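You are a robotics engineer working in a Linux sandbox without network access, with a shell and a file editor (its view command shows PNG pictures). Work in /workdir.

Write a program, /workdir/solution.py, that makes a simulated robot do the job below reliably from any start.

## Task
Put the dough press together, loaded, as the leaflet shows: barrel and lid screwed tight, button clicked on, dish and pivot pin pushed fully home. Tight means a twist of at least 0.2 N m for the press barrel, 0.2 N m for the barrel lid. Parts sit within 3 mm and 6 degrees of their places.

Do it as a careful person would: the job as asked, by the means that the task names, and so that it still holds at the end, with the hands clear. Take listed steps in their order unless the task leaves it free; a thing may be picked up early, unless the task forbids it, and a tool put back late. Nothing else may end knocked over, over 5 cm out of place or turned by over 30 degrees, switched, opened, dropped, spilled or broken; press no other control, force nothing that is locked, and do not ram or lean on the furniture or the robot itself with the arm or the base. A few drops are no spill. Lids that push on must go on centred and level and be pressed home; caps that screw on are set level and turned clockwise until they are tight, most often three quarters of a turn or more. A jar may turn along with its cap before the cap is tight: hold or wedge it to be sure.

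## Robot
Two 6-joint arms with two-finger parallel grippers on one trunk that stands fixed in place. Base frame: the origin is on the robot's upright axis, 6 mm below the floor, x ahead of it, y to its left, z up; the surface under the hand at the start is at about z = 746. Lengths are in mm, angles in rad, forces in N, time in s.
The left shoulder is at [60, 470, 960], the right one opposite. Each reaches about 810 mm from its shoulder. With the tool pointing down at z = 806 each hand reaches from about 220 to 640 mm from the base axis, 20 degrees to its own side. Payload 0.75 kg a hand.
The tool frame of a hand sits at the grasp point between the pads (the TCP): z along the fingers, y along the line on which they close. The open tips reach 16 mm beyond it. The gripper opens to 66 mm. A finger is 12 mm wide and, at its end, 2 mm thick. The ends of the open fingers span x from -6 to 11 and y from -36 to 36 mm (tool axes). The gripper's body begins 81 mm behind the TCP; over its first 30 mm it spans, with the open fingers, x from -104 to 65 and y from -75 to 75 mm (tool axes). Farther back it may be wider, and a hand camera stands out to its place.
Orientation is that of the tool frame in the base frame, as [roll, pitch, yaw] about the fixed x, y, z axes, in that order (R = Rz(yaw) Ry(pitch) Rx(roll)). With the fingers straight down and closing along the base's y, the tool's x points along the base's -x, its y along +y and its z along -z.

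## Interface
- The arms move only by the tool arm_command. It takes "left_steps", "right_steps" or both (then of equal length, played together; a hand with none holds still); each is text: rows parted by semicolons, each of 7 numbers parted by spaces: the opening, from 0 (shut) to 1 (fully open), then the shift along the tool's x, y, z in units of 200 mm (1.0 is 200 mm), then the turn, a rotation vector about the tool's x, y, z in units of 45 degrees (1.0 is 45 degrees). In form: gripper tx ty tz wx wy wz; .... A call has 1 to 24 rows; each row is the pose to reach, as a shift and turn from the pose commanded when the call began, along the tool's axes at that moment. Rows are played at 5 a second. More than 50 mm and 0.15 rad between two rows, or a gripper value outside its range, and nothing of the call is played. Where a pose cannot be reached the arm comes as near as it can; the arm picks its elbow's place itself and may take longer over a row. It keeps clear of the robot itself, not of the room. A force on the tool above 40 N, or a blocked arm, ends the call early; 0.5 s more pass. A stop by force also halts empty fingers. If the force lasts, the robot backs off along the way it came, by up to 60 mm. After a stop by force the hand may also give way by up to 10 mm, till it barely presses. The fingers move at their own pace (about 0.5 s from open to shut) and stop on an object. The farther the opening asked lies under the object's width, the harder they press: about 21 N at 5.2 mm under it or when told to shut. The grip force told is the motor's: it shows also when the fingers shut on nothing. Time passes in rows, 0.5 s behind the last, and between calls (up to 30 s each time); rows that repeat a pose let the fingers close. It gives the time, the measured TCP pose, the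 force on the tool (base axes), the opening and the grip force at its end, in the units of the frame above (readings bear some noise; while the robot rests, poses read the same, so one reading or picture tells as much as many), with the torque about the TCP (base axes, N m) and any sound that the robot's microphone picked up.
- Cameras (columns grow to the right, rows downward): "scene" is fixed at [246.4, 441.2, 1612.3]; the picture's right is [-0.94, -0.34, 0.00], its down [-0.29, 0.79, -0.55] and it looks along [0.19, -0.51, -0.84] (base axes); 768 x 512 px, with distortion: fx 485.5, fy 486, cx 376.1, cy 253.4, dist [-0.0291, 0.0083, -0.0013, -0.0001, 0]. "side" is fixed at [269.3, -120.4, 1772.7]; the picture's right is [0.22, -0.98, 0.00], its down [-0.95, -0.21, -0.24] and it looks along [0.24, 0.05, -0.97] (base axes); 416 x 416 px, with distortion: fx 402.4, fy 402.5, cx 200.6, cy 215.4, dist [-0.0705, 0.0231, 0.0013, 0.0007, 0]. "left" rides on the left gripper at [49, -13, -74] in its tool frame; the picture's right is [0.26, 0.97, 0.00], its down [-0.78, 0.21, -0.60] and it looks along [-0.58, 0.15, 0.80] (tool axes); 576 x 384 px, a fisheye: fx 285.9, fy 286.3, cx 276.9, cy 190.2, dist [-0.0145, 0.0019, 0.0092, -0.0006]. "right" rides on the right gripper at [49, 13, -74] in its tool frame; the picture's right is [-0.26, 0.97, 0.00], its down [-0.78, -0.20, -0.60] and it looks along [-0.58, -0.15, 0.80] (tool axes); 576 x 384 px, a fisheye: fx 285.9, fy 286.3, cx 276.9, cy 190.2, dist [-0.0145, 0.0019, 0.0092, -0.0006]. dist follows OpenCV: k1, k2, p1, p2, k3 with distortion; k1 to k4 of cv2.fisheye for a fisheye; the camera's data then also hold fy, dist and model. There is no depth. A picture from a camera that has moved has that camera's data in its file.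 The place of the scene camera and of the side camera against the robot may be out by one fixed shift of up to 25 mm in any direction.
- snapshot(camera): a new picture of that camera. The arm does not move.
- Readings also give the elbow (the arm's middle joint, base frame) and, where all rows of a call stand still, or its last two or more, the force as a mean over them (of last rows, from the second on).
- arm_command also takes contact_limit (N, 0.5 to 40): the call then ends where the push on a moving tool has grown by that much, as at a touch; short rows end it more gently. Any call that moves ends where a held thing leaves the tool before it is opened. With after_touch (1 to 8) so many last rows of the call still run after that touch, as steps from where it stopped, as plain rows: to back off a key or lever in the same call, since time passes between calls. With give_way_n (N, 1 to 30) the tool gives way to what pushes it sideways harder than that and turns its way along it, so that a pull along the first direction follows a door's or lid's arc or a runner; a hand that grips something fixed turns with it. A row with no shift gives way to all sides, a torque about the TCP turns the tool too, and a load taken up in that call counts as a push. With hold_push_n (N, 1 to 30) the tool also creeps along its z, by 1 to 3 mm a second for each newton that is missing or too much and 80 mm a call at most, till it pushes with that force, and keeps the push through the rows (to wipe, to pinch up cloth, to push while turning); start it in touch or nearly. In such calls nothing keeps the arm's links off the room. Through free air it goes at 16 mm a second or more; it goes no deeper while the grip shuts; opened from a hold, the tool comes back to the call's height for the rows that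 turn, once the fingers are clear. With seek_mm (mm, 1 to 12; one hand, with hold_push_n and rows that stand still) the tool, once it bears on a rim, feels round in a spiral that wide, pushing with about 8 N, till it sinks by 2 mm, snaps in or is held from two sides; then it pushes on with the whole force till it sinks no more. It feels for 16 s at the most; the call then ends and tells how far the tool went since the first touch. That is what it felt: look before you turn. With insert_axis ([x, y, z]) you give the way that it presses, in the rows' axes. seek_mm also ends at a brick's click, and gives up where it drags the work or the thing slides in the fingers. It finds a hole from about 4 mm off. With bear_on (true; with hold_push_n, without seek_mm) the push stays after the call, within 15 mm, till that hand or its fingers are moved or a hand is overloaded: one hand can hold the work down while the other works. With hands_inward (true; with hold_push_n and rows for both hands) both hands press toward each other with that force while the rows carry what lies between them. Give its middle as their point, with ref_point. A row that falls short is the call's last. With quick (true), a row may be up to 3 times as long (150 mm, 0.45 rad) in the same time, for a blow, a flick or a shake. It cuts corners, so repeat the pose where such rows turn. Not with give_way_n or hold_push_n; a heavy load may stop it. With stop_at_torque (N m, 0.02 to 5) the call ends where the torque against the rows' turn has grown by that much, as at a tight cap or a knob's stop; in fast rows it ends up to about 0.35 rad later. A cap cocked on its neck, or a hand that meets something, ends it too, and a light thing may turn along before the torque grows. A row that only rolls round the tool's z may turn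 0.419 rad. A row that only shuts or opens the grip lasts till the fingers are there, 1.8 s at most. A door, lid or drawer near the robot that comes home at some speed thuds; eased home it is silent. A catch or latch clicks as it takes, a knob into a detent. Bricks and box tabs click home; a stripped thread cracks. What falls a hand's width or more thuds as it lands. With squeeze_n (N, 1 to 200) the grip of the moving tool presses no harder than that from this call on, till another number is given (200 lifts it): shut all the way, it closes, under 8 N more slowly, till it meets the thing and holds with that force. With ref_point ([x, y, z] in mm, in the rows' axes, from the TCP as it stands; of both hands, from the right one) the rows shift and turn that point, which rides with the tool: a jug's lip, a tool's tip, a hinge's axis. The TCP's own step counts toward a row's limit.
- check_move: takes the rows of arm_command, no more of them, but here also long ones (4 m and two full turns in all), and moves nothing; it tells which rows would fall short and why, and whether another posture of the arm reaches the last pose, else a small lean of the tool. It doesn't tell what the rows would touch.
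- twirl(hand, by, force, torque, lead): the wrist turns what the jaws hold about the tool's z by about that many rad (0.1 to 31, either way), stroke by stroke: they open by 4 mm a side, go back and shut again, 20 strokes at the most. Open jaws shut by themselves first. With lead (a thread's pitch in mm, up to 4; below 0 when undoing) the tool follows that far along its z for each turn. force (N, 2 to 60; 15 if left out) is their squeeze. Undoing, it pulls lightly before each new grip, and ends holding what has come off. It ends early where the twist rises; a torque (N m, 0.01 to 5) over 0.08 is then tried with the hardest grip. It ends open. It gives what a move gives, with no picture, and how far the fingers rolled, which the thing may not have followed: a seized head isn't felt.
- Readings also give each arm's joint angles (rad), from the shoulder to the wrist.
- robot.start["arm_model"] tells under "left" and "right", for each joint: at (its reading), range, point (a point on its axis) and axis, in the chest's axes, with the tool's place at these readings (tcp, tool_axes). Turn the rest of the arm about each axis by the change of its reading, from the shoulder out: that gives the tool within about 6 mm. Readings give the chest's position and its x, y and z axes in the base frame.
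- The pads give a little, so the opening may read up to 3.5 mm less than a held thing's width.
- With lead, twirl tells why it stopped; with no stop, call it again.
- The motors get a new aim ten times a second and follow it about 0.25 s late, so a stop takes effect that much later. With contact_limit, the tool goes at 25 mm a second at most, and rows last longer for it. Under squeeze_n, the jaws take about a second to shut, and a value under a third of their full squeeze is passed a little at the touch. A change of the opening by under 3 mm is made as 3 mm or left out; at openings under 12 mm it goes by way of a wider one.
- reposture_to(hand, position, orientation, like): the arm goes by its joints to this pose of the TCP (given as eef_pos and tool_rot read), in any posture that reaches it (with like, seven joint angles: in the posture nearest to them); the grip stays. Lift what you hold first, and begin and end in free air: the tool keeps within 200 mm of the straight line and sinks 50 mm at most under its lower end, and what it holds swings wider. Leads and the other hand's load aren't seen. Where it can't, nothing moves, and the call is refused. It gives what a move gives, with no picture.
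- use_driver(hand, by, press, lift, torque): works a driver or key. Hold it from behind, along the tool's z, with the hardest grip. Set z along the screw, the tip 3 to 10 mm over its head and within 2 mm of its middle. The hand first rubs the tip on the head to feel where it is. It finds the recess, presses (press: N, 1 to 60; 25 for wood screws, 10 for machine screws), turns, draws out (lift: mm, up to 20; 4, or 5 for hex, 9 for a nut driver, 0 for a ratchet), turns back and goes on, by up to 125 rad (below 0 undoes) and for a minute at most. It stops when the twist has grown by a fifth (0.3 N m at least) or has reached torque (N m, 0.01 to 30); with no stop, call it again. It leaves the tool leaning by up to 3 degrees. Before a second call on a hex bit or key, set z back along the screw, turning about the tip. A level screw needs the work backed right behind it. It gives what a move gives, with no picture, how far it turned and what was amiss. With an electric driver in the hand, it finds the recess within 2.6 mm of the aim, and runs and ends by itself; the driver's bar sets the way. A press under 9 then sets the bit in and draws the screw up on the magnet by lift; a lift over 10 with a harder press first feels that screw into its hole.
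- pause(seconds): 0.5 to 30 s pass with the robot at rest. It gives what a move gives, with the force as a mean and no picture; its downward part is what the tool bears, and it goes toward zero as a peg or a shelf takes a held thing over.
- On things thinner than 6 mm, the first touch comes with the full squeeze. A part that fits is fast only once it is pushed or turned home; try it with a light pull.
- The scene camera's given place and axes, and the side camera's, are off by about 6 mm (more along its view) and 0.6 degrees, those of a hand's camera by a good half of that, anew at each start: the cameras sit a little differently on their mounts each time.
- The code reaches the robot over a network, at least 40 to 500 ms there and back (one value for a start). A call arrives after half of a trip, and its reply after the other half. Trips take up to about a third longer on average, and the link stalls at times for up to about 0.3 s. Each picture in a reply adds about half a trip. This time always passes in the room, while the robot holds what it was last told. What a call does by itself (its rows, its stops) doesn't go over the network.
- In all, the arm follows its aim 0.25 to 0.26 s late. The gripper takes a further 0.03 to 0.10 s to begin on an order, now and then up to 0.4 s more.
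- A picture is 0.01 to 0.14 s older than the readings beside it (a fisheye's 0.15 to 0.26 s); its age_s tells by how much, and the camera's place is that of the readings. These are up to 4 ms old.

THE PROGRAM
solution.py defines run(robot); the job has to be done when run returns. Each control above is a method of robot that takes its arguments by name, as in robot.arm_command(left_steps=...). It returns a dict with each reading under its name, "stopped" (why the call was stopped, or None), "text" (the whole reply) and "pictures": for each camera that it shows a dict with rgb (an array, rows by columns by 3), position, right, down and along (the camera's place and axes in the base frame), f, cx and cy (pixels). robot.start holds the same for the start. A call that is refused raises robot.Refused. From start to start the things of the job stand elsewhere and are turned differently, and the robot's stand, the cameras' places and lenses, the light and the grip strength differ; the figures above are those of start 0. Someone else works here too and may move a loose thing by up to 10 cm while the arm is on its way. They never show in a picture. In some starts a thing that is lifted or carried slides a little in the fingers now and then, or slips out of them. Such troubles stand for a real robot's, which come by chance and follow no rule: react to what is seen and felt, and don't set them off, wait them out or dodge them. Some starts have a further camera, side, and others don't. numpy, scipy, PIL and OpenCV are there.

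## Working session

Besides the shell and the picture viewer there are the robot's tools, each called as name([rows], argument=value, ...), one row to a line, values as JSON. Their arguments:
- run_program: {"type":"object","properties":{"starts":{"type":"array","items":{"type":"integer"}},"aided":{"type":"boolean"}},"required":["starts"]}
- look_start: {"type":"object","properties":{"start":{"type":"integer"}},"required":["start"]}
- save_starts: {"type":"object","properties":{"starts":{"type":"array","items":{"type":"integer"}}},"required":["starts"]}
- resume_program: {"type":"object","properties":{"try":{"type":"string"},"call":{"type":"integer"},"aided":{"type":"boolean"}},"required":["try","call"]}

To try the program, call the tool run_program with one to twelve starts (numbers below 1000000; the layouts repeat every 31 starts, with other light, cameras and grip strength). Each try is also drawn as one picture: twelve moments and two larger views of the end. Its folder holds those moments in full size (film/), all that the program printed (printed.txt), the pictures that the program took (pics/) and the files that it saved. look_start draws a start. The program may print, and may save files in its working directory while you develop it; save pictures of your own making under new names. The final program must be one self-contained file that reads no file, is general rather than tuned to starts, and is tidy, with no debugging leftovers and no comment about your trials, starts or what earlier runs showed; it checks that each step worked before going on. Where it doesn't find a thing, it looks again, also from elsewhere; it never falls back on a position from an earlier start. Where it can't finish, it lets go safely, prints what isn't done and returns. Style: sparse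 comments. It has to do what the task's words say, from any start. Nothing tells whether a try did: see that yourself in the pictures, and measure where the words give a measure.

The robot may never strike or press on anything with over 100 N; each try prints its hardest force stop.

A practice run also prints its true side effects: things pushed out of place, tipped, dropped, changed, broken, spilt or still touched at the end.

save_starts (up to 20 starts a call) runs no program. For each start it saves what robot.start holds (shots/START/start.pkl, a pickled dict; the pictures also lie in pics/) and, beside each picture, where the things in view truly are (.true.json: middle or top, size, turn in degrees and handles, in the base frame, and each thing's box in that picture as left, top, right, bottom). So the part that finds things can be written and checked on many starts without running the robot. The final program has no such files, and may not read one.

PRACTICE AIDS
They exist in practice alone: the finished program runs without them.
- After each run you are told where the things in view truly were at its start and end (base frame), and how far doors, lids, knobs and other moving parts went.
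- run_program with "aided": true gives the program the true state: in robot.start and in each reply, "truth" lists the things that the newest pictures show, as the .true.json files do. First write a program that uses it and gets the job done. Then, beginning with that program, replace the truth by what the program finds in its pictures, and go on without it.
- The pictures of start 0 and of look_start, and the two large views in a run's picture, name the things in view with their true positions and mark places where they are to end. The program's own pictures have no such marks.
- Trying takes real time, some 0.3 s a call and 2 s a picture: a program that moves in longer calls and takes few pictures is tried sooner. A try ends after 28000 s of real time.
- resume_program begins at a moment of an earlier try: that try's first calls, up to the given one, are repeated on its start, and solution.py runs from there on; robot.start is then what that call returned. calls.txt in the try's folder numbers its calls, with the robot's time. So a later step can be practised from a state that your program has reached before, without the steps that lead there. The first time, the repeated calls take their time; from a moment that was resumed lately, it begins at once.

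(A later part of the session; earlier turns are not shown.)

```bash
cd /workdir; cat src/g_parts.py src/i_sight.py
```

```text
# ---------------------------------------------------------------- the things

def pinches(point, azimuths, tilts, depth=0):
    """Grasps with the pads at the point, or depth mm past it, as the tool's poses in the part's frame."""
    return [aimed(point, rad(azimuth), rad(tilt)) @ shift(z=depth) @ inv(PAD) for azimuth in azimuths for tilt in tilts]


class Thing:
    """rests are its poses on the table, the usual one first; twins are the turns that leave it the same.

    It can be lifted by its grasps, and slid by its drags.
    """

    def __init__(self, name, shape, rests=(np.eye(4),), twins=(np.eye(4),), width=0., grasps=(), drags=(), squeeze=200, weight=0):
        self.name, self.shape, self.rests, self.twins, self.weight = name, shape, rests, twins, weight
        self.width, self.grasps, self.drags, self.squeeze, self.opening = width, grasps, drags, squeeze, min(OPEN, width + 18)
        eyes = np.array([(1, 1, 1), (-1, -1, 1), (1, -1, -1), (-1, 1, -1)]) * 900.
        points = np.concatenate([edge[0] for solid in shape for eye in eyes for edge in solid.edges(eye, 12)])
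        self.points = points[np.unique((points / 4).round(), axis=0, return_index=True)[1]]
        self.middle = (points.min(0) + points.max(0)) / 2
        self.radius = norm(points - self.middle, axis=1).max()

    def gap(self, pose, points, limit=60.):
        local = (points - pose[:3, 3]) @ pose[:3, :3]
        local = local[norm(local - self.middle, axis=1) < self.radius + limit]
        return min(limit, *(solid.gap(local).min() for solid in self.shape)) if len(local) else limit

    def fills(self, width):
        return -(10 if self.squeeze < 10 else 5) < width - self.width < 4

    def spins_at(self, pose):
        return self.twins is SPINS and abs(pose[2, 2]) > .9


FLIP = rx(np.pi)
SPINS = rz(rad(np.arange(0, 360, 15)))
TILTS = (0, 12, 22, 32, 42, 50, -15, -30)

# The stand's origin lies on the table under the ring, with the column towards +x.
PIVOT = shift(72.3, 0, 193.5)
STAND = Thing('stand', [
    Box('red', (-60, 105), (-75, 65), (3.7, 13), 1), Box('red', (56.8, 89.8), (-12.95, 12.95), (13, 175.4), 1),
    Box('red', (58.5, 90.1), (7, 13.4), (175.4, 205.8)), Box('red', (58.5, 90.1), (-7, -13.4), (175.4, 205.8)),
    Box('red', (81, 91.3), (-7, 7), (175.4, 204.2)), Box('red', (30, 56.8), (-10.9, 10.9), (44.7, 61)),
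    Tube('red', 32, (50.3, 61.2), 20), Tube('steel', 24.35, (61.2, 69.1), 19.75),
    Box('red', (-34, -31), (-71, 42), (13, 16.5)), Box('red', (31, 34), (-71, 42), (13, 16.5)),
    Box('red', (-31, 31), (36.8, 42.3), (13, 21.5)),
    *(Placed(Holes(3.7), PIVOT @ shift(y=-13.4 * side) @ rx(side * np.pi / 2)) for side in (-1, 1))])

DISH_RIMS = [Rim('white', (27.6, 56.6), 7.9, 17, 1, 0), Rim('white', (24.9, 53.9), 5.2, 17, -1, 0),
             Rim('grey', (26.3, 55.3), 6.9, 1, 1, -1)]
DISH = Thing('dish', DISH_RIMS + [Hull(np.concatenate([edge[0] for rim in DISH_RIMS[::2] for edge in rim.edges(None, 6)]))],
             twins=SPINS[::12], width=55, grasps=pinches((0, -40, 11), (90, 270), (0, 12, 22, 32, -15, -30)))
DIE = Thing('die', [Tube('grey', 23.8, (3.8, 14.4), bevel=.6), Tube('grey', 19, (0, 3.8)),
                    Placed(Holes(1.15, np.concatenate([circle(max(1, 6 * i), 5.75 * i) for i in range(4)])), shift(z=14.4))],
            twins=SPINS, width=47.6, grasps=pinches((0, 0, 12), [0], TILTS), weight=.7)
BARREL_GRASPS = pinches((0, 0, 9), [0], (-35, -45, -55, -65, 35, 45, 55), 12)
BARREL = Thing('barrel', [Tube('gold', 28.45, (-38, 38), 25.1, .5)],
               [shift(z=28.7) @ ry(np.pi / 2), shift(z=38), shift(z=38) @ FLIP], SPINS, 57,
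               BARREL_GRASPS + [FLIP @ grasp for grasp in BARREL_GRASPS],
               [rz(rad(roll)) @ grasp for roll in (0, 5, 10) for z in (-29, 0, 29) for grasp in pinches((0, 0, z), [0], range(-140, -30, 10))],
               weight=3.7)
DOUGH = Thing('dough', [Tube('green', 21.7, (4.5, 36.2)), Tube('green', 17.6, (36.2, 40.2)), Tube('green', 17.6, (0, 4.5))],
              twins=SPINS, width=43.4, grasps=pinches((0, 0, 33), [0], TILTS), squeeze=4)
PLUNGER = Thing('plunger', [Tube('white', 24.7, (0, 7.2), bevel=.6), Tube('grey', 6, (7.2, 57), bevel=1.5)],
                twins=SPINS, width=12, grasps=pinches((0, 0, 36), [0], TILTS))
LID = Thing('lid', [Tube('gold', 28.8, (5.2, 19), 6.6, 1), Tube('gold', 24, (0, 5.2), 6.6)],
            twins=SPINS, width=57.2, grasps=pinches((0, 0, 14), [0], TILTS), weight=2)
BUTTON = Thing('button', [Tube('black', 13.85, (0, 16.3), bevel=.8)],
               twins=SPINS, width=27.7, grasps=pinches((0, 0, 10), [0], TILTS))
LEVER_HOLE = shift(88.2)
LEVER = Thing('lever', [Box('red', (-24.2, 96.2), (-6.1, 6.1), (-7.85, 7.85), .6), Ball('black', 13.95, (-81.5, 0, 0)),
                        Placed(Tube('grey', 5.5, (-69, -24.2)), ry(np.pi / 2)),
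                        *(Placed(Holes(3.45), LEVER_HOLE @ shift(y=-6.1 * side) @ rx(side * np.pi / 2)) for side in (-1, 1))],
              [shift(z=11) @ ry(rad(2.2))], width=12.2, grasps=pinches((12, 0, 1), (0, 180), TILTS + (-42,)),
              drags=[rx(rad(roll)) @ grasp for roll in (0, -13, 13, -24, 24) for x in (-15, 50, 86)
                     for grasp in pinches((x, 0, 2 + abs(roll) / 6), (0, 180), TILTS[:6])], weight=2.3)
PIN = Thing('pin', placed([Tube('black', 9.75, (-25.5, -8.4), bevel=.8), Tube('grey', 3, (-8.4, 25.6), bevel=1)], ry(np.pi / 2)),
            [shift(z=9.75)], rx(rad([0, -12, 12, -24, 24])), 19.5, pinches((-17, 0, 0), (0, 180), TILTS))
CRADLE = Thing('cradle', [Box('wood', (-32.4, 27.8), (-25.2, 25.2), (0, 3)),
                          *(Box('wood', (7.9, 21.7), (3.4 * side, 25.2 * side), (3, 15.4)) for side in (-1, 1))])
IN_CRADLE, ON_SAUCER = shift(z=14.4), shift(z=5)
SAUCER = Thing('saucer', [Tube('white', 45, (9, 13), 36), Tube('white', 36, (0, 5))])
LEAFLET = Thing('leaflet', [Placed(Box('white', (0, 3), (-210, 210), (0, 280)), ry(rad(20)))])
LANE = Thing('dish lane', [Box('none', (-30, 30), (-160, -75), (0, 20))])
COLUMN = Thing('column', STAND.shape[1:5])
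FINGERS = Thing('fingers', [Tube('none', 30, (-60, -50)), Tube('none', 14, (6, 16))])
HAND = Thing('hand', [Box('none', *ends) for ends in PALM] + finger_solids(30))
# ---------------------------------------------------------------- measuring with the hand cameras

class View:
    """A new picture from an arm's camera."""

    def __init__(self, bench, arm):
        self.bench, self.arm, self.q = bench, arm, arm.q
        self.picture = Picture(bench.robot.snapshot(camera=arm.side)['pictures'][arm.side])
        self.hand = [(finger_solids(arm.width), inv(arm.mount))]
        self.fits = []  #D
        LOG.append(('snap', arm.side, CALLS[0], dict(self.picture.data), arm.q, arm.width, arm.mount, self.camera, self.fits, dict(TRUTH)))  #D

    @property
    def camera(self):
        return self.arm.camera(self.q)

    def blockers(self, without):
        arm, back = self.arm, inv(self.camera)
        held = [(arm.held.shape, inv(arm.mount) @ arm.hold)] if arm.held else []
        return self.hand + held + [(thing.shape, back @ pose) for thing, pose in self.bench.poses(without).items()]

    def find(self, shape, pose, spread, basis=np.eye(4), without=(), wide=True):
        """Fits the shape near a pose; the fit's world is where it was found."""
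        guess = Guess(shape, inv(self.camera) @ pose, spread, basis, self.blockers(without))
        fit = search(self.picture, guess) if wide else Fit(self.picture, guess)
        fit.world = self.camera @ fit.pose
        self.fits.append(record(fit))  #D
        note('  fit', [t.name for t in without][:1], 'score', fit.score, 'n', fit.count, 'moved', fit.world[:3, 3] - pose[:3, 3], deg(untwist(fit.world @ inv(pose))[3:]))  #D
        return fit

    def find_press(self, spread, wide=True):
        """Fits the stand together with what is fitted to it."""
        return self.find(self.bench.press, self.bench.stand, spread, shift(20, 0, 60), [STAND, *{BARREL, LID} & set(self.bench.fitted)], wide)

    def find_held(self):
        """Measures how the held thing sits in the fingers; it is taken to have slid only where that fits clearly better."""
        arm, fit = self.arm, None
        tries = [(0, (2.5, .7, 2.5, 1, 1, 1))] + [(sunk, (6, .7, 6, 3, 12, 3)) for sunk in ((0, 14, 28) if arm.held is BARREL else [0])]
        for sunk, spread in tries:
            hold = moved(arm.hold, -sunk * arm.tool()[2, :3])
            other = search(self.picture, Guess(arm.held.shape, inv(arm.mount) @ hold, spread, inv(hold) @ PAD, self.hand))
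            if fit is None or other.merit > fit.merit + .04:
                fit = other
        change = untwist(inv(PAD) @ arm.mount @ fit.pose @ inv(arm.hold) @ PAD)  #D
        note('  held', arm.held.name, 'score', fit.score, fit.merit, 'n', fit.count, 'moved', change[:3], deg(change[3:]))  #D
        self.fits.append(record(fit))  #D
        if fit.score > .45:
            arm.hold = arm.mount @ fit.pose


def gazing(arm, point, azimuth, tilt, distance, roll=0.):
    """A tool pose from which the camera sees the point beyond the fingertips."""
    tool = aimed((0, 0, 0), arm.bearing(point) + rad(azimuth), rad(tilt), rad(roll))
    return frame(tool, point - place(tool @ arm.mount @ rx(rad(15)), UP * distance))


def view_from(bench, arm, pose, room=20):
    """Takes a picture from the tool pose, if the arm can get there."""
    if bench.clearance(arm, arm.solve(pose), OPEN, bench.poses(), floor=30) < room:
        return None
    arm.opening = OPEN
    try:
        bench.travel(arm, pose)
    except Blocked:
        return None
    return View(bench, arm)


def views_of(bench, point, gazes, arms):
    for arm, gaze in itertools.product(arms, gazes):
        view = view_from(bench, arm, gazing(arm, point, *gaze))
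        if view:
            yield view


STAND_GAZES = ((0, 45, 300, 0), (35, 40, 280, 0), (-35, 40, 280, 0), (0, 15, 330, 60), (0, 20, 330, -60),
               (20, 55, 280, -40), (-20, 55, 280, 40), (0, 30, 380, 30), (0, 40, 380, -30))


def measure_stand(bench, arms, count, spread=20):
    """Looks at the stand from several sides; this also calibrates the arm. Gives up after three misses."""
    taken = []
    for view in views_of(bench, place(bench.stand, (25, 0, 70)), STAND_GAZES, arms):
        fit = view.find_press(np.array([1, 1, 1, .25, .25, .4]) * (spread if sum(taken) < 2 else 6))
        taken.append(fit.score > .55 and bench.calibration.update(view.arm, fit))
        note('  calibration', getattr(bench.calibration, 'surprise', 0.), view.arm.errors, bench.calibration.state[32:])  #D
        if sum(taken) == count or len(taken) - sum(taken) == 3:
            break
    return sum(taken) >= min(count, 3) and taken[-1]


def find_near(view, thing, pose, spread, wide=True):
    """Fits a thing that lies within some spreads of the pose."""
    shapes = {CRADLE: [CRADLE.shape + placed(PIN.shape, IN_CRADLE)], LEVER: [LEVER.shape, placed(LEVER.shape, rx(np.pi / 2))]}
    turning = 25 if thing is DIE else .1 if thing.spins_at(pose) else spread * min(2, 100 / thing.radius)
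    fit = max((view.find(shape, pose, (spread, spread, 2, .4, .4, turning), frame(pose.T, 0), [thing] + [PIN] * (thing is CRADLE), wide)
               for shape in shapes.get(thing, [thing.shape])), key=lambda fit: fit.merit)
    fit.world = frame(rz(heading(fit.world @ inv(pose))) @ pose, fit.world[:3, 3])
    return fit
```

```bash
cd /workdir; cat src/k_steps.py
```

```text
# ---------------------------------------------------------------- fitting a part to the press

SEATS = {DISH: shift(0, -23.6, 16.1), DIE: shift(z=65.3), BARREL: shift(z=100), DOUGH: shift(z=80), PLUNGER: shift(z=120.5),
         LID: shift(z=131.7), BUTTON: shift(z=169.3), LEVER: PIVOT @ inv(LEVER_HOLE), PIN: PIVOT @ rz(np.pi / 2) @ shift(-5)}
# Offsets from the seat, in the stand's frame: where the part is brought to, where it meets the press, where it is let go.
WAYS = {thing: np.outer(heights, UP) for thing, heights in (
    (DIE, (34, 4, 0)), (BARREL, (48, 18, 4)), (DOUGH, (88, 58, 30)), (PLUNGER, (48, 18, 0)), (LID, (76, 46, 5)),
    (BUTTON, (39, 9, 0)))}
WAYS[DISH] = np.array([(0, -78, 38), (0, -66, 3), (0, -18, -2)])
WAYS[LEVER] = np.array([(-36, 0, 30), (-22, 0, 6), (0, 0, 6)])
WAYS[PIN] = np.array([(0, -55, 20), (0, -34, 0), (0, 0, 0)])
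POKES = {DISH: pinches((0, -62, 11), (90, 270), TILTS[:3]), BUTTON: pinches((0, 0, 21), range(0, 360, 15), TILTS[:2]),
         PIN: pinches((-32, 0, 0), [0], TILTS[1:6])}
INWARD = np.array([0., 1., 0.])
MIDWAY = np.array([320, 0])


def seating(bench, thing):
    """Gives a function of arm and grasp that tells the cost and the tool pose of seating the part; and the least cost."""
    ends = [end for end in (np.eye(4), FLIP) if end[2, 2] not in bench.wrong_ends[-1:]] if thing is BARREL else [np.eye(4)]
    seats, way = np.concatenate([bench.stand @ SEATS[thing] @ end @ thing.twins for end in ends]), WAYS[thing] @ bench.stand[:3, :3].T
    known = {(arm, id(grasp)): best_tool(bench, arm, thing, grasp, seats, way) for arm, grasp in itertools.product(bench.arms, thing.grasps)}
    return lambda arm, grasp: known[arm, id(grasp)], min(map(first, known.values()))


def handy(bench, thing):
    """What a spot on the table should be like to bring the part from there to its seat."""
    seated, least = seating(bench, thing)
    onward = (lambda *grip: 2 * (seated(*grip)[0] - least)) if least < np.inf else None
    return [(LANE, bench.stand)] * (DISH not in bench.fitted), MIDWAY + bench.whim, onward


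def put_by(bench, arm):
    set_down(bench, arm, find_spot(bench, arm.held, [(0, arm, arm.grasp)], *handy(bench, arm.held))[1])


def fetch(bench, thing):
    """Picks the part up with a grasp that suits its seat, if need be by way of a better place on the table.

    Gives the arm, and the seat turned as suits that arm.
    """
    seated, least = seating(bench, thing)
    for patience in (4, 8, 16, 99, 99):
        takes = grips(bench, thing, bench.loose[thing])
        cost, *take = min(((cost + 2 * seated(*take[:2])[0], *take) for cost, *take in takes), key=first, default=[np.inf])
        if cost < 2 * least + patience:
            arm, grasp, _ = take
            note('FETCH', thing.name, arm.side, 'tilt', deg(np.arctan2(grasp[2, 0], -grasp[2, 2])), 'cost', cost, 'seat', seated(arm, grasp)[0], least)  #D
            pick(bench, thing, *take)
            return arm, inv(bench.stand) @ seated(arm, grasp)[1] @ inv(grasp)
        try:
            if takes:
                set_aside(bench, thing, *handy(bench, thing))
            else:
                draw_nearer(bench, thing)
        except Blocked:
            if cost == np.inf or thing not in bench.loose:
                raise
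    raise Blocked(f'no way to bring the {thing.name} to its place')


def sight(bench, arm):
    """Measures the held part and the press in one picture; gives the stand's pose as this arm must take it here."""
    view = View(bench, arm)
    if arm.held:
        view.find_held()
    for spread in ((1.5, 1.5, 1.5, .35, .35, .35), (6, 6, 2, .4, .4, 4)):
        fit = view.find_press(spread)
        if fit.score > .5:
            return fit.world
    raise Trouble('the stand is not where it was')


def line_up(bench, arm, seat):
    """Brings the held part to rest just short of where it meets the press; gives the tool pose that would seat it."""
    start, entry, end = WAYS[arm.held]
    back = unit(entry - end)
    bench.travel(arm, carrying(arm, bench.stand @ moved(seat, start)))
    arm.haven = carrying(arm, bench.stand @ moved(seat, entry + 14 * back))
    arm.glide(arm.haven, 6, .6)
    for gap in (9, 4):
        stand = sight(bench, arm)
        arm.glide(carrying(arm, stand @ moved(seat, entry + gap * back)), 2, .6)
    arm.glide(carrying(arm, stand @ moved(seat, entry + 2 * back)), 2, .6)
    tell(arm.held)  #D
    return carrying(arm, stand @ seat)


def press_home(arm, way, firmness, most):
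    """Pushes on till the tool stays firmness mm behind its aim."""
    start = arm.tool(arm.aim)
    for depth in np.arange(2.5, most, 2.5):
        behind = -arm.glide(moved(start, way * depth), 2) @ way
        tell(*[arm.held] * bool(arm.held))  #D
        if behind > firmness:
            break


@contextlib.contextmanager
def poking(bench, thing, way, short):
    """Sets an arm's fingertips before a part that is up to short mm from its seat, and takes them away afterwards."""
    offsets = np.array([30 * UP, 0 * UP, 8 * way]) - (short + 8) * way
    cost, arm, touch = min(((best_tool(bench, arm, thing, touch, [bench.stand @ SEATS[thing]], offsets @ bench.stand[:3, :3].T)[0], arm, touch)
                            for arm, touch in itertools.product(bench.arms, POKES[thing])), key=first)
    if cost == np.inf:
        raise Blocked(f'the {thing.name} is out of reach')
    arm.opening, touch = OPEN / 2, SEATS[thing] @ touch
    bench.travel(arm, bench.stand @ moved(touch, offsets[0]))
    stand, arm.opening = sight(bench, arm), thing.width / 3
    for offset in (offsets[1] + 12 * UP, offsets[1], -3 * way):
        arm.glide(stand @ moved(touch, offset), 4, .3)
    yield arm
    arm.glide(stand @ moved(touch, -8 * way), 4)
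    arm.glide(arm.haven, 10, .3)


def inspect(bench, thing, spread, tilts=(50, 40, 30)):
    """Looks at a fitted part from beside the column; gives its pose in the stand's frame."""
    def askew(arm, azimuth):
        return abs(np.cos(arm.bearing(bench.stand[:, 3]) + rad(azimuth) - heading(bench.stand))) + abs(azimuth) / 100

    seat, sides = bench.fitted[thing], sorted(itertools.product(bench.arms, (0, -20, 20, -40, 40)), key=lambda side: askew(*side))
    views = (view for tilt in tilts for arm, azimuth in sides
             for view in views_of(bench, place(bench.stand @ seat, thing.middle), [(azimuth, tilt, 200)], [arm]))
    missing = False
    for view in itertools.islice(views, 3):
        stand = view.find(STAND.shape, bench.stand, (4, 4, 2, .4, .4, 4), shift(20, 0, 60), [STAND])
        if stand.score > .55:
            bench.calibration.disturb(2, .03)
            bench.calibration.update(view.arm, stand)
            fit, missing = view.find(thing.shape, stand.world @ seat, spread, frame(seat.T, thing.middle), [thing]), True
            if fit.score > .5:
                pose = inv(stand.world) @ fit.world
                note('SEEN', thing.name, place(pose - seat, thing.middle), deg(untwist(pose @ inv(seat))[3:]), fit.score); tell(thing, STAND)  #D
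                return pose
    if missing:
        unfit(bench, thing, seat)
    raise Trouble('the stand is not where it was')


def offset_seen(bench, thing, *looks):
    return place(inspect(bench, thing, *looks) - bench.fitted[thing], thing.middle)


def unfit(bench, thing, pose):
    bench.loose[thing] = bench.stand @ pose
    del bench.fitted[thing]
    raise Trouble(f'the {thing.name} is not in its place')


def let_go(bench, arm, seat, way=None):
    thing = arm.held
    bench.fitted[thing] = seat @ rz(heading(arm.grasp @ arm.hold) if thing is DIE else 0)
    release(arm, thing.opening, way)
    tell(thing)  #D


def lower(bench, thing, *depths):
    """Sets a round part down along the press's axis, unless it is there already."""
    if thing not in bench.fitted:
        arm, seat = fetch(bench, thing)
        if not feed(arm, line_up(bench, arm, seat), -UP, 0 * UP, *depths) and thing is not DIE:
            raise Trouble(f'the {thing.name} does not go in')
        let_go(bench, arm, seat)


def screwing(bench, height):
    """The cost, the arm and the tool's pose in the stand's frame halfway through a stroke."""
    options = [(arm, aimed(UP * height, rad(azimuth), 0)) for arm in bench.arms for azimuth in (0, 180)]
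    return min(((strain(arm, bench.stand @ moved(rz(rad([40, -40, 0])) @ tool, np.outer([0, 0, 30], UP))).max(), arm, tool)
                for arm, tool in options), key=first)


def tighten(arm):
    """Raises the twist little by little; tells whether it became high or stayed so."""
    twists = []
    for least in (-1, 0, .1, .15, .2, .2, .2):
        arm.send([arm.order + np.eye(6)[5] * .03] * 2)
        twists.append(arm.torque)
        if not least < arm.torque < .45:
            break
    note('TIGHTEN', np.array(twists), arm.width)  #D
    return arm.torque >= .45 or min(twists[-3:]) > .32


def rise_of(bench, thing):
    return offset_seen(bench, thing, (1, 1, 5, 1, 1, .1))[2]


def screw(bench, thing):
    """Turns a part clockwise, in strokes that keep the fingers off the column; tells whether it came tight."""
    seat, rise = bench.fitted[thing], np.clip(rise_of(bench, thing), 0, 9)
    _, arm, middle = screwing(bench, place(seat, thing.points)[:, 2].max() + 7)
    arm.opening = OPEN
    bench.travel(arm, bench.stand @ shift(z=rise + 30) @ middle)
    arm.glide(bench.stand @ shift(z=rise + 22) @ middle, 5, .4)
    try:
        bench.fitted[thing] = moved(seat, rise * UP)
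        start, tight = sight(bench, arm) @ rz(rad(40)) @ middle, False
    finally:
        bench.fitted[thing] = seat
    arm.glide(shift(z=rise + 10) @ start, 12, .4)
    for height in np.arange(rise, -2.6, -.55):
        arm.settle(shift(z=max(height, 0)) @ start, 14)
        arm.grip(0)
        if not thing.fills(arm.width):
            raise Trouble(f'the grip missed the {thing.name}')
        try:
            arm.follow([arm.aim + np.eye(6)[5] * rad(angle) for angle in range(4, 73, 4)], stop_at_torque=.24)
            note('stroke', arm.torque, arm.width)  #D
            tight = arm.torque > .2 and tighten(arm)
        except Stopped:
            tight = tighten(arm)
        tell(thing, STAND)  #D
        if tight:
            break
        arm.relax()
        arm.grip(OPEN)
    release(arm, OPEN)
    if tight and rise_of(bench, thing) > 1.5:
        raise Trouble(f'the {thing.name} is not screwed home')
    return tight


# ---------------------------------------------------------------- the steps of the leaflet

def slide_dish_in(bench):
    if DISH not in bench.fitted:
        arm, seat = fetch(bench, DISH)
        tool = line_up(bench, arm, seat)
        for offset in ((0, -54, -2), WAYS[DISH][2]):
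            arm.glide(moved(tool, bench.stand[:3, :3] @ offset), 4)
        let_go(bench, arm, seat)
    for firmness in (4, 7, 10):
        with poking(bench, DISH, INWARD, 22) as arm:
            press_home(arm, bench.stand[:3, 1], firmness, 2 * firmness + 8)
        if abs(offset_seen(bench, DISH, (2, 6, 1, .5, .5, 2), (15, 28, 5))[1:]).max() < 1.3:
            return
    raise Trouble('the dish does not go home')


def seat_die(bench):
    lower(bench, DIE, 1.5, 2)
    offset = offset_seen(bench, DIE, (1.5, 1.5, 2, 1.5, 1.5, 20), (12, 22, 2))
    if norm(offset) > 2.5:
        unfit(bench, DIE, moved(bench.fitted[DIE], offset))


def screw_barrel_on(bench):
    """Only one end takes the thread; where the barrel slides right down or turns freely, it is turned over."""
    for _ in range(3):
        if BARREL not in bench.fitted:
            arm, seat = fetch(bench, BARREL)
            tool, foot = line_up(bench, arm, seat), -38 * seat[2, 2] * UP
            if not feed(arm, tool, -UP, foot, 2.5, 12):
                raise Trouble('the barrel does not go on')
            if (arm.tool() - tool)[2, 3] < 3 and len(bench.wrong_ends) != 1 and feed(arm, arm.haven, UP, foot, 6):
                bench.wrong_ends.append(np.sign(seat[2, 2]))
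                put_by(bench, arm)
                continue
            let_go(bench, arm, seat)
        if screw(bench, BARREL):
            return
        seat = bench.fitted.pop(BARREL)
        bench.loose[BARREL] = bench.stand @ seat
        bench.wrong_ends.append(np.sign(seat[2, 2]))
    raise Trouble('the barrel does not come tight')


def load_dough(bench):
    lower(bench, DOUGH, 34, 45)


def insert_plunger(bench):
    lower(bench, PLUNGER, 4, 7)
    offset = offset_seen(bench, PLUNGER, (1, 1, 8, 2, 2, .1))
    if offset[2] > 6:
        unfit(bench, PLUNGER, moved(bench.fitted[PLUNGER], offset))


def screw_lid_on(bench):
    lower(bench, LID, 7.5, 9)
    if not screw(bench, LID):
        raise Trouble('the lid does not come tight')


def click_button_on(bench):
    """The push goes through the dough, which bears a brief one without a dent."""
    def clicked():
        return any('snap' in arm.heard for arm in bench.arms)

    lower(bench, BUTTON, 4, 5.5)
    inspect(bench, BUTTON, (1.5, 1.5, 3, 2, 2, .1))
    with poking(bench, BUTTON, -UP, 5) as arm:
        for depth in (22, 28, 35, 42):
            if not clicked():
                arm.jab(-depth * UP)
                note('JAB', depth, arm.heard); tell(PLUNGER)  #D
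    if not clicked():
        raise Trouble('the button does not click')


def roll_lever_over(bench):
    """Stands the lever on a narrow face by twisting its round rod."""
    pose, rods = bench.loose[LEVER], pinches((-46, 0, 0), (0, 180), TILTS[:4], -2)
    cost, roll, arm, grasp, tool = min(
        ((cost + best_tool(bench, arm, LEVER, grasp, [pose @ roll @ roll])[0], roll, arm, grasp, tool) for roll in rx(rad([-34, 34]))
         for cost, arm, grasp, tool in grips(bench, LEVER, pose, [roll.T @ rod for rod in rods])), key=first, default=[np.inf] * 5)
    if cost == np.inf:
        raise Blocked('the lever cannot be rolled over')
    take_hold(bench, LEVER, arm, grasp, tool)
    for turn in (roll, roll @ roll):
        arm.glide(shift(z=3) @ bench.loose[LEVER] @ turn @ grasp)
    release(arm, 24)


def fetch_lever(bench):
    for _ in range(3):
        arm, seat = fetch(bench, LEVER)
        if arm.width < LEVER.width + 1.3:
            return arm, seat
        put_by(bench, arm)
        roll_lever_over(bench)
    raise Trouble('the lever lies on its side')


def lay_lever_in(bench):
    if LEVER not in bench.fitted:
        arm, seat = fetch_lever(bench)
        tool, way = line_up(bench, arm, seat), bench.stand[:3, 0]
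        if not feed(arm, moved(tool, 6 * UP), way, (96, 0, 0), 4, 8, 4.5):
            raise Trouble('the lever does not go in')
        for along, height in ((3, 4), (4, 2), (4, 0), (3, -3)):
            arm.glide(moved(tool, along * way + height * UP), 2)
            tell(LEVER)  #D
        let_go(bench, arm, seat)
    pose = inspect(bench, LEVER, (3, .7, 2, .3, 2, 1))
    if norm((pose @ LEVER_HOLE - PIVOT)[::2, 3]) > 2.5:
        unfit(bench, LEVER, pose)


def push_pin_home(bench):
    way = bench.stand[:3, 1]
    if PIN not in bench.fitted:
        arm, seat = fetch(bench, PIN)
        if not feed(arm, line_up(bench, arm, seat), way, (25, 0, 0), 2, 3, 7):
            raise Trouble('the pin does not go in')
        press_home(arm, way, 7, 9)
        let_go(bench, arm, seat, 20 * UP - 20 * way)
    for firmness in (8, 11, 14):
        short = -offset_seen(bench, PIN, (.7, 4, .7, 1, .1, 1), (5, 18, 30))[1]
        if short < 1.2:
            return
        with poking(bench, PIN, INWARD, short) as arm:
            press_home(arm, way, firmness, 2 * firmness)
    raise Trouble('the pin does not go home')
```

```bash
cd /workdir; cat src/j_handling.py src/m_run.py
```

```text
# ---------------------------------------------------------------- picking up and setting down

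HOVER = 45
MOST_LOAD = 13.5  # N m that a shoulder can still raise
HOLDERS = {DOUGH: SAUCER, PIN: CRADLE}
MOVABLE = (DISH, DIE, BARREL, PLUNGER, LID, BUTTON, LEVER)
FEELERS = [0 * UP, 0 * UP, *circle(5, 1.4)[[0, 2, 4, 1, 3]], *circle(7, 2.8)[[0, 3, 6, 2, 5, 1, 4]], 0 * UP, 0 * UP]


def above(tools, height=HOVER):
    """Tool poses raised along their pads."""
    return moved(tools, unit(UP - tools[..., :3, 1] * tools[..., 2:3, 1]) * height)


def strain(arm, tools):
    """How awkward each tool pose is for the arm; infinite without a margin to its limits."""
    q = arm.inverse(tools) - .01 * arm.errors[:6]
    within = ((q > [-2.9, -1.7, .52, -2.9, .28, -2.85]) & (q < [2.9, 1.205, 2.9, 2.9, 2.08, 2.85])).all(-1)
    within &= (tools[..., 2, 2] < -.4) & (abs(tools[..., 2, 1]) < .66)
    over = np.maximum(abs(q[..., 1:]) * [1, -1, 1, -1, 1] + [-1.1, .95, -.8, .6, -2.3], 0) ** 2 @ [150, 6, 1, 5, 2]
    leaning = np.arccos(np.minimum(-tools[..., 2, 2], 1)) ** 2 + 8 * tools[..., 2, 1] ** 2
    return np.where(within, leaning + over + .05 * abs(q[..., 5]), np.inf)


def blindness(bench, arm, tool, thing, grasp):
    """A cost that rises where the camera sees little of the press past the fingers."""
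    near = [(finger_solids(thing.width), inv(arm.mount)), (thing.shape, inv(grasp @ arm.mount))]
    count = len(Outline(arm.picture, bench.press, inv(tool @ arm.mount) @ bench.stand, near).points)
    return (60 / count) ** 2 if count > 40 else np.inf


def best_tool(bench, arm, thing, grasp, poses, way=None):
    """The cost and the tool pose that suit the grasp best, for the thing in any of the poses; way holds offsets to pass."""
    tools, obstacles, best = np.array(poses) @ grasp, bench.poses([thing]), (np.inf, None)
    passed = np.array([tools, above(tools)]) if way is None else moved(tools, way[:, None])
    costs, touched = strain(arm, passed).max(0), [thing, HOLDERS.get(thing), *bench.fitted]
    weight = thing.weight * any(grasp is lift for lift in thing.grasps)
    for i in np.argsort(costs):
        if costs[i] >= best[0]:
            break
        on_table, postures = way is None and tools[i, 2, 3] < bench.table + 60, [arm.solve(tool) for tool in passed[:, i]]
        gap = min(bench.clearance(arm, q, thing.opening, {**obstacles, thing: tool @ inv(grasp)}, touched, tips=on_table)
                  for q, tool in zip(postures, passed[:, i]))
        if gap > 3:
            load = max(arm.loads(q)[1] + weight * arm.loads(q, AT_PADS)[1] for q in postures) if weight > 1 else 0
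            cost = costs[i] + 2 * max(1 - gap / 16, 0) ** 2 + 3 * max(load + .9 - MOST_LOAD, 0) ** 2
            if way is not None and cost < best[0]:
                cost += blindness(bench, arm, moved(tools[i], way[:2].mean(0)), thing, grasp)
            if load < MOST_LOAD and cost < best[0]:
                best = cost, tools[i]
    return best


def grips(bench, thing, pose, grasps=None):
    """All ways to take the thing at the pose, as cost, arm, grasp and tool pose; the cheapest first."""
    found = []
    for arm, grasp in itertools.product(bench.arms, grasps or thing.grasps):
        cost, tool = best_tool(bench, arm, thing, grasp, pose @ thing.twins)
        if tool is not None:
            found.append((cost, arm, grasp, tool))
    return sorted(found, key=first)


def take_hold(bench, thing, arm, grasp, tool):
    """Looks closely and grips; gives the tool pose."""
    arm.opening = OPEN
    bench.travel(arm, above(tool))
    for height in (HOVER - 6, HOVER - 12):
        planned = bench.loose[thing]
        fit = find_near(View(bench, arm), thing, planned, 6)
        if fit.score < .5:
            raise Trouble(f'the {thing.name} is not where it was')
        bench.loose[thing], change = fit.world, (fit.world - planned)[:3, 3]
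        tool = moved(tool, change) if thing.spins_at(planned) else fit.world @ inv(planned) @ tool
        arm.glide(above(tool, height), 4, .6)
        if norm(change) < 8:
            break
    arm.opening = thing.opening
    arm.glide(above(tool, 8), 8, .6)
    arm.glide(tool, 4, .1)
    arm.grip(0, thing.squeeze)
    if not thing.fills(arm.width):
        raise Trouble(f'the grip missed the {thing.name}')
    arm.hold, arm.grasp = inv(grasp), grasp
    if thing is DIE:
        arm.hold = arm.hold @ rz(heading(inv(tool @ arm.hold) @ fit.world))
    return tool


def feed(arm, tool, way, tip, enough, inside=0, lead=6):
    """Advances the held part till its tip is enough mm short of where the tool pose puts it, or rests nearer than inside.

    Where it catches sooner, it tries beside and a little harder. Tells whether it got there.
    """
    def offset():
        miss = place((arm.tool() - tool) @ arm.hold, tip)
        return -miss @ way, miss - (miss @ way) * way

    deepest, aside, trim, catches = offset()[0], np.zeros(3), np.zeros(3), []
    while deepest > enough:
        ahead = lead * min(1 + len(catches) / 8, 1.5)
        arm.glide(moved(tool, aside + trim - way * (max(deepest, enough + 1) - ahead)), 2)
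        short, beside = offset()
        note('feed', short, beside, aside); tell(arm.held)  #D
        if short > max(deepest - 1.5, enough):
            tries = sum(catch < short + 3 for catch in catches)
            if short < inside or tries == len(FEELERS):
                return short < inside
            catches.append(min(deepest, short))
            trim = np.clip(trim + .6 * (aside - beside), -2.5, 2.5)
            aside = place(swing(UP, way), FEELERS[tries])
            arm.glide(moved(tool, aside + trim - way * (short + 3)), 3)
        deepest = min(deepest, short)
    return True


def pick(bench, thing, arm, grasp, tool):
    """Lifts the thing; where it does not come up, it is put back and counts as heavier."""
    tool = take_hold(bench, thing, arm, grasp, tool)
    arm.held, arm.burden, pose = thing, thing.weight, bench.loose.pop(thing)
    try:
        free = pose[2, 3] < bench.table + 60 or feed(arm, above(tool), UP, thing.middle, HOVER - 20)
        if free and arm.glide(above(tool), 10, .5)[2] > -20:
            return View(bench, arm).find_held()
    except Stopped:
        if not thing.fills(arm.width):
            raise
    bench.loose[thing], thing.weight = pose, thing.weight + .6
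    arm.glide(tool)
    release(arm, thing.opening)
    raise Trouble(f'the {thing.name} cannot be lifted')


def release(arm, opening, way=None):
    """Eases off, opens and draws back."""
    arm.relax()
    arm.grip(min(OPEN, max(opening, arm.width + 8)))
    arm.held, tool = None, arm.tool()
    for share in (1, .6, .3):
        arm.haven = above(tool, share * HOVER) if way is None else moved(tool, share * way)
        if arm.solve(arm.haven) is not None:
            arm.glide(arm.haven, 10, .3)
            return


def carrying(arm, pose):
    """The tool pose that brings the held thing to the pose."""
    return pose @ rz(heading(arm.grasp @ arm.hold) if arm.held.twins is SPINS else 0) @ inv(arm.hold)


def set_down(bench, arm, pose):
    thing, tool = arm.held, carrying(arm, pose)
    bench.travel(arm, shift(z=HOVER) @ tool)
    arm.glide(shift(z=8) @ tool, 10, .6)
    for depth in (3, 6, 9):
        if arm.glide(shift(z=-depth) @ tool, 3)[2] > 1.5:
            break
    bench.loose[thing] = tool @ arm.hold
    release(arm, thing.opening)


def room_around(things, points):
    return np.min([footprint_gap(thing, pose, points).min(-1) for thing, pose in things], axis=0)


def free_spots(bench, thing, zones, towards):
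    """Poses on the table in which the thing keeps clear of the others and of the zones; near and roomy ones first."""
    grid, spots = np.array(list(itertools.product(range(250, 620, 15), range(-330, 430, 15), [bench.table]))), []
    for pose in (SPINS[:1] if thing.spins_at(thing.rests[0]) else SPINS[::2]) @ thing.rests[0]:
        corners = place(pose, thing.points)
        points = grid[:, None] + corners[np.unique((corners[:, :2] / 12).round(), axis=0, return_index=True)[1]]
        room = room_around([*bench.poses([thing]).items(), *zones], points)
        costs = norm(grid[:, :2] - towards, axis=1) + 5 * np.maximum(38 - room, 0)
        costs[(room < 14) | (bench.ground.gap(points).max(1) > 8)] = np.inf
        while costs.min() < np.inf:
            spots.append((costs.min(), moved(pose, grid[costs.argmin()])))
            costs[norm(grid - grid[costs.argmin()], axis=1) < 28] = np.inf
    return [pose for _, pose in sorted(spots, key=first)]


def find_spot(bench, thing, takes, zones, towards, onward=None):
    """Chooses a grip and a free spot from which the thing can be taken up again; onward prices that next grip."""
    def cheapest(options, spot):
        best = np.inf, None, None
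        for option in options:
            if option[0] < best[0]:
                cost, tool = best_tool(bench, option[1], thing, option[2], spot @ thing.twins)
                best = min(best, (cost + option[0], option, tool), key=first)
        return best

    plans, retakes = [], sorted(((onward(*grip) if onward else 0, *grip) for grip in itertools.product(bench.arms, thing.grasps)), key=first)
    for rank, spot in enumerate(free_spots(bench, thing, zones, towards)[:400]):
        later, _, _ = cheapest(retakes, spot)
        cost, take, goal = cheapest(takes * int(later < np.inf), spot)
        if cost < np.inf:
            plans.append((cost + later + .15 * len(plans), take, goal @ inv(take[2])))
            if min(map(first, plans)) < 1.5 + .5 * len(plans):
                break
    if onward and not plans:
        return find_spot(bench, thing, takes, zones, towards)
    if not plans:
        raise Blocked(f'no place to move the {thing.name} to')
    note('ASIDE', thing.name, min(plans, key=first)[1][1].side, '->', min(plans, key=first)[2][:3, 3], 'cost', min(plans, key=first)[0], 'tried', rank)  #D
    return min(plans, key=first)[1:]


def set_aside(bench, thing, *wishes):
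    takes = grips(bench, thing, bench.loose[thing])
    if not takes:
        raise Blocked(f'the {thing.name} is out of reach')
    (_, arm, grasp, tool), spot = find_spot(bench, thing, takes, *wishes)
    pick(bench, thing, arm, grasp, tool)
    set_down(bench, arm, spot)


def draw_nearer(bench, thing):
    """Slides a thing out from where it cannot be lifted, after clearing its way."""
    pose, plans = bench.loose[thing], []
    takes = grips(bench, thing, pose, thing.drags)[:6]
    for step in np.concatenate([circle(12, length) for length in (35, 70, 110, 160)]) if takes else ():
        swept = place(pose, thing.points) + np.linspace(0, step, 8)[:, None]
        gaps = {other: footprint_gap(other, at, swept).min(1) for other, at in bench.poses([thing]).items()}
        near = [other for other, gap in gaps.items() if gap.min() < min(12, gap[0] - 1)]
        if all(other in MOVABLE and other in bench.loose for other in near) and bench.ground.gap(swept[-1]).max() < 8:
            cleared = bench.supposing(bench.stand, near)
            later = min([grip[0] for grip in grips(cleared, thing, moved(pose, step))] + [20 + step[0] / 10]) + 4 * len(near)
            for _, arm, grasp, tool in takes:
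                cost = sum(best_tool(cleared, arm, thing, grasp, [moved(tool @ inv(grasp), step * share)])[0] for share in (0, .5, 1))
                plans.append((cost / 3 + later + (2 * abs(step @ tool[:3, 1]) + norm(step)) / 150, arm, grasp, tool, step, near))
    cost, arm, grasp, tool, step, near = min(plans, key=first, default=[np.inf] * 6)
    if cost == np.inf:
        raise Blocked(f'the {thing.name} is out of reach')
    note('DRAW', thing.name, arm.side, step, 'cost', cost)  #D
    for other in near:
        zones = [(thing, moved(pose, step * share + margin)) for share in (0, .5, 1) for margin in circle(4, 20)]
        set_aside(bench, other, zones + [(LANE, bench.stand)], bench.loose[other][:2, 3])
    tool = take_hold(bench, thing, arm, grasp, tool)
    miss = arm.glide(moved(tool, step + UP), 6)
    bench.loose[thing] = moved(bench.loose[thing], step + miss * [1, 1, 0])
    release(arm, thing.opening)
# ---------------------------------------------------------------- the whole job

STEPS = {'placing the stand': place_stand, 'the dish': slide_dish_in, 'the die': seat_die, 'the barrel': screw_barrel_on,
         'the dough': load_dough, 'the plunger': insert_plunger, 'the lid': screw_lid_on, 'the button': click_button_on,
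         'the lever': lay_lever_in, 'the pin': push_pin_home}


def wake(bench):
    for arm in bench.arms[::-1]:
        mounted = find_mount(arm, arm.picture)
        arm.restart(arm.solve(aimed((340, -440 * arm.sign, bench.table + 315), 0, 0)))
        note('mount', mounted)  #D
        if not mounted:
            find_mount(arm, View(bench, arm).picture)


def take_stock(bench):
    """Measures the stand with both arms, seeking it anew where it has gone, and then finds the loose things."""
    for _ in range(4):
        if all(measure_stand(bench, [arm], 2 if bench.ground else 5) for arm in bench.arms):
            return look_around(bench)
        bench.calibration.disturb(25, .2, find_stand(bench) @ inv(bench.stand))
    raise Trouble('the stand cannot be measured')


def fallen(bench, thing, pose):
    return moved(pose, UP * (bench.table - place(pose, thing.points)[:, 2].min()))


def back_off(bench):
    """Brings the hands into free air, and puts down what they carry."""
    for arm in bench.arms:
        if arm.held and not arm.held.fills(arm.width):
            bench.loose[arm.held] = fallen(bench, arm.held, arm.tool() @ arm.hold)
            arm.held, arm.burden = None, 0
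        if not arm.held and arm.opening == 0 and arm.width > 4:
            arm.relax()
            arm.grip(min(OPEN, arm.width + 18))
        if arm.haven is not None:
            arm.glide(arm.haven, 6)
    for arm in bench.arms:
        if arm.held:
            put_by(bench, arm)


def attempt(bench, step, fresh):
    for left in range(6)[::-1]:
        try:
            if fresh:
                back_off(bench)
                take_stock(bench)
            return step(bench)
        except (Trouble, bench.robot.Refused) as trouble:
            note('TROUBLE', repr(trouble), where(trouble))  #D
            fresh = True
            if not left:
                raise


def run(robot):
    bench, left = Bench(robot), list(STEPS)
    try:
        wake(bench)
        while left:
            note('=====', left[0])  #D
            attempt(bench, STEPS[left[0]], bench.ground is None)
            left.pop(0)
    except (Trouble, robot.Refused) as trouble:
        print(f'Gave up because {trouble}. Not done: {", ".join(left)}.')
        with contextlib.suppress(Trouble, robot.Refused):
            back_off(bench)
    for arm in bench.arms:
        with contextlib.suppress(Trouble, robot.Refused):
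            bench.park(arm)
```

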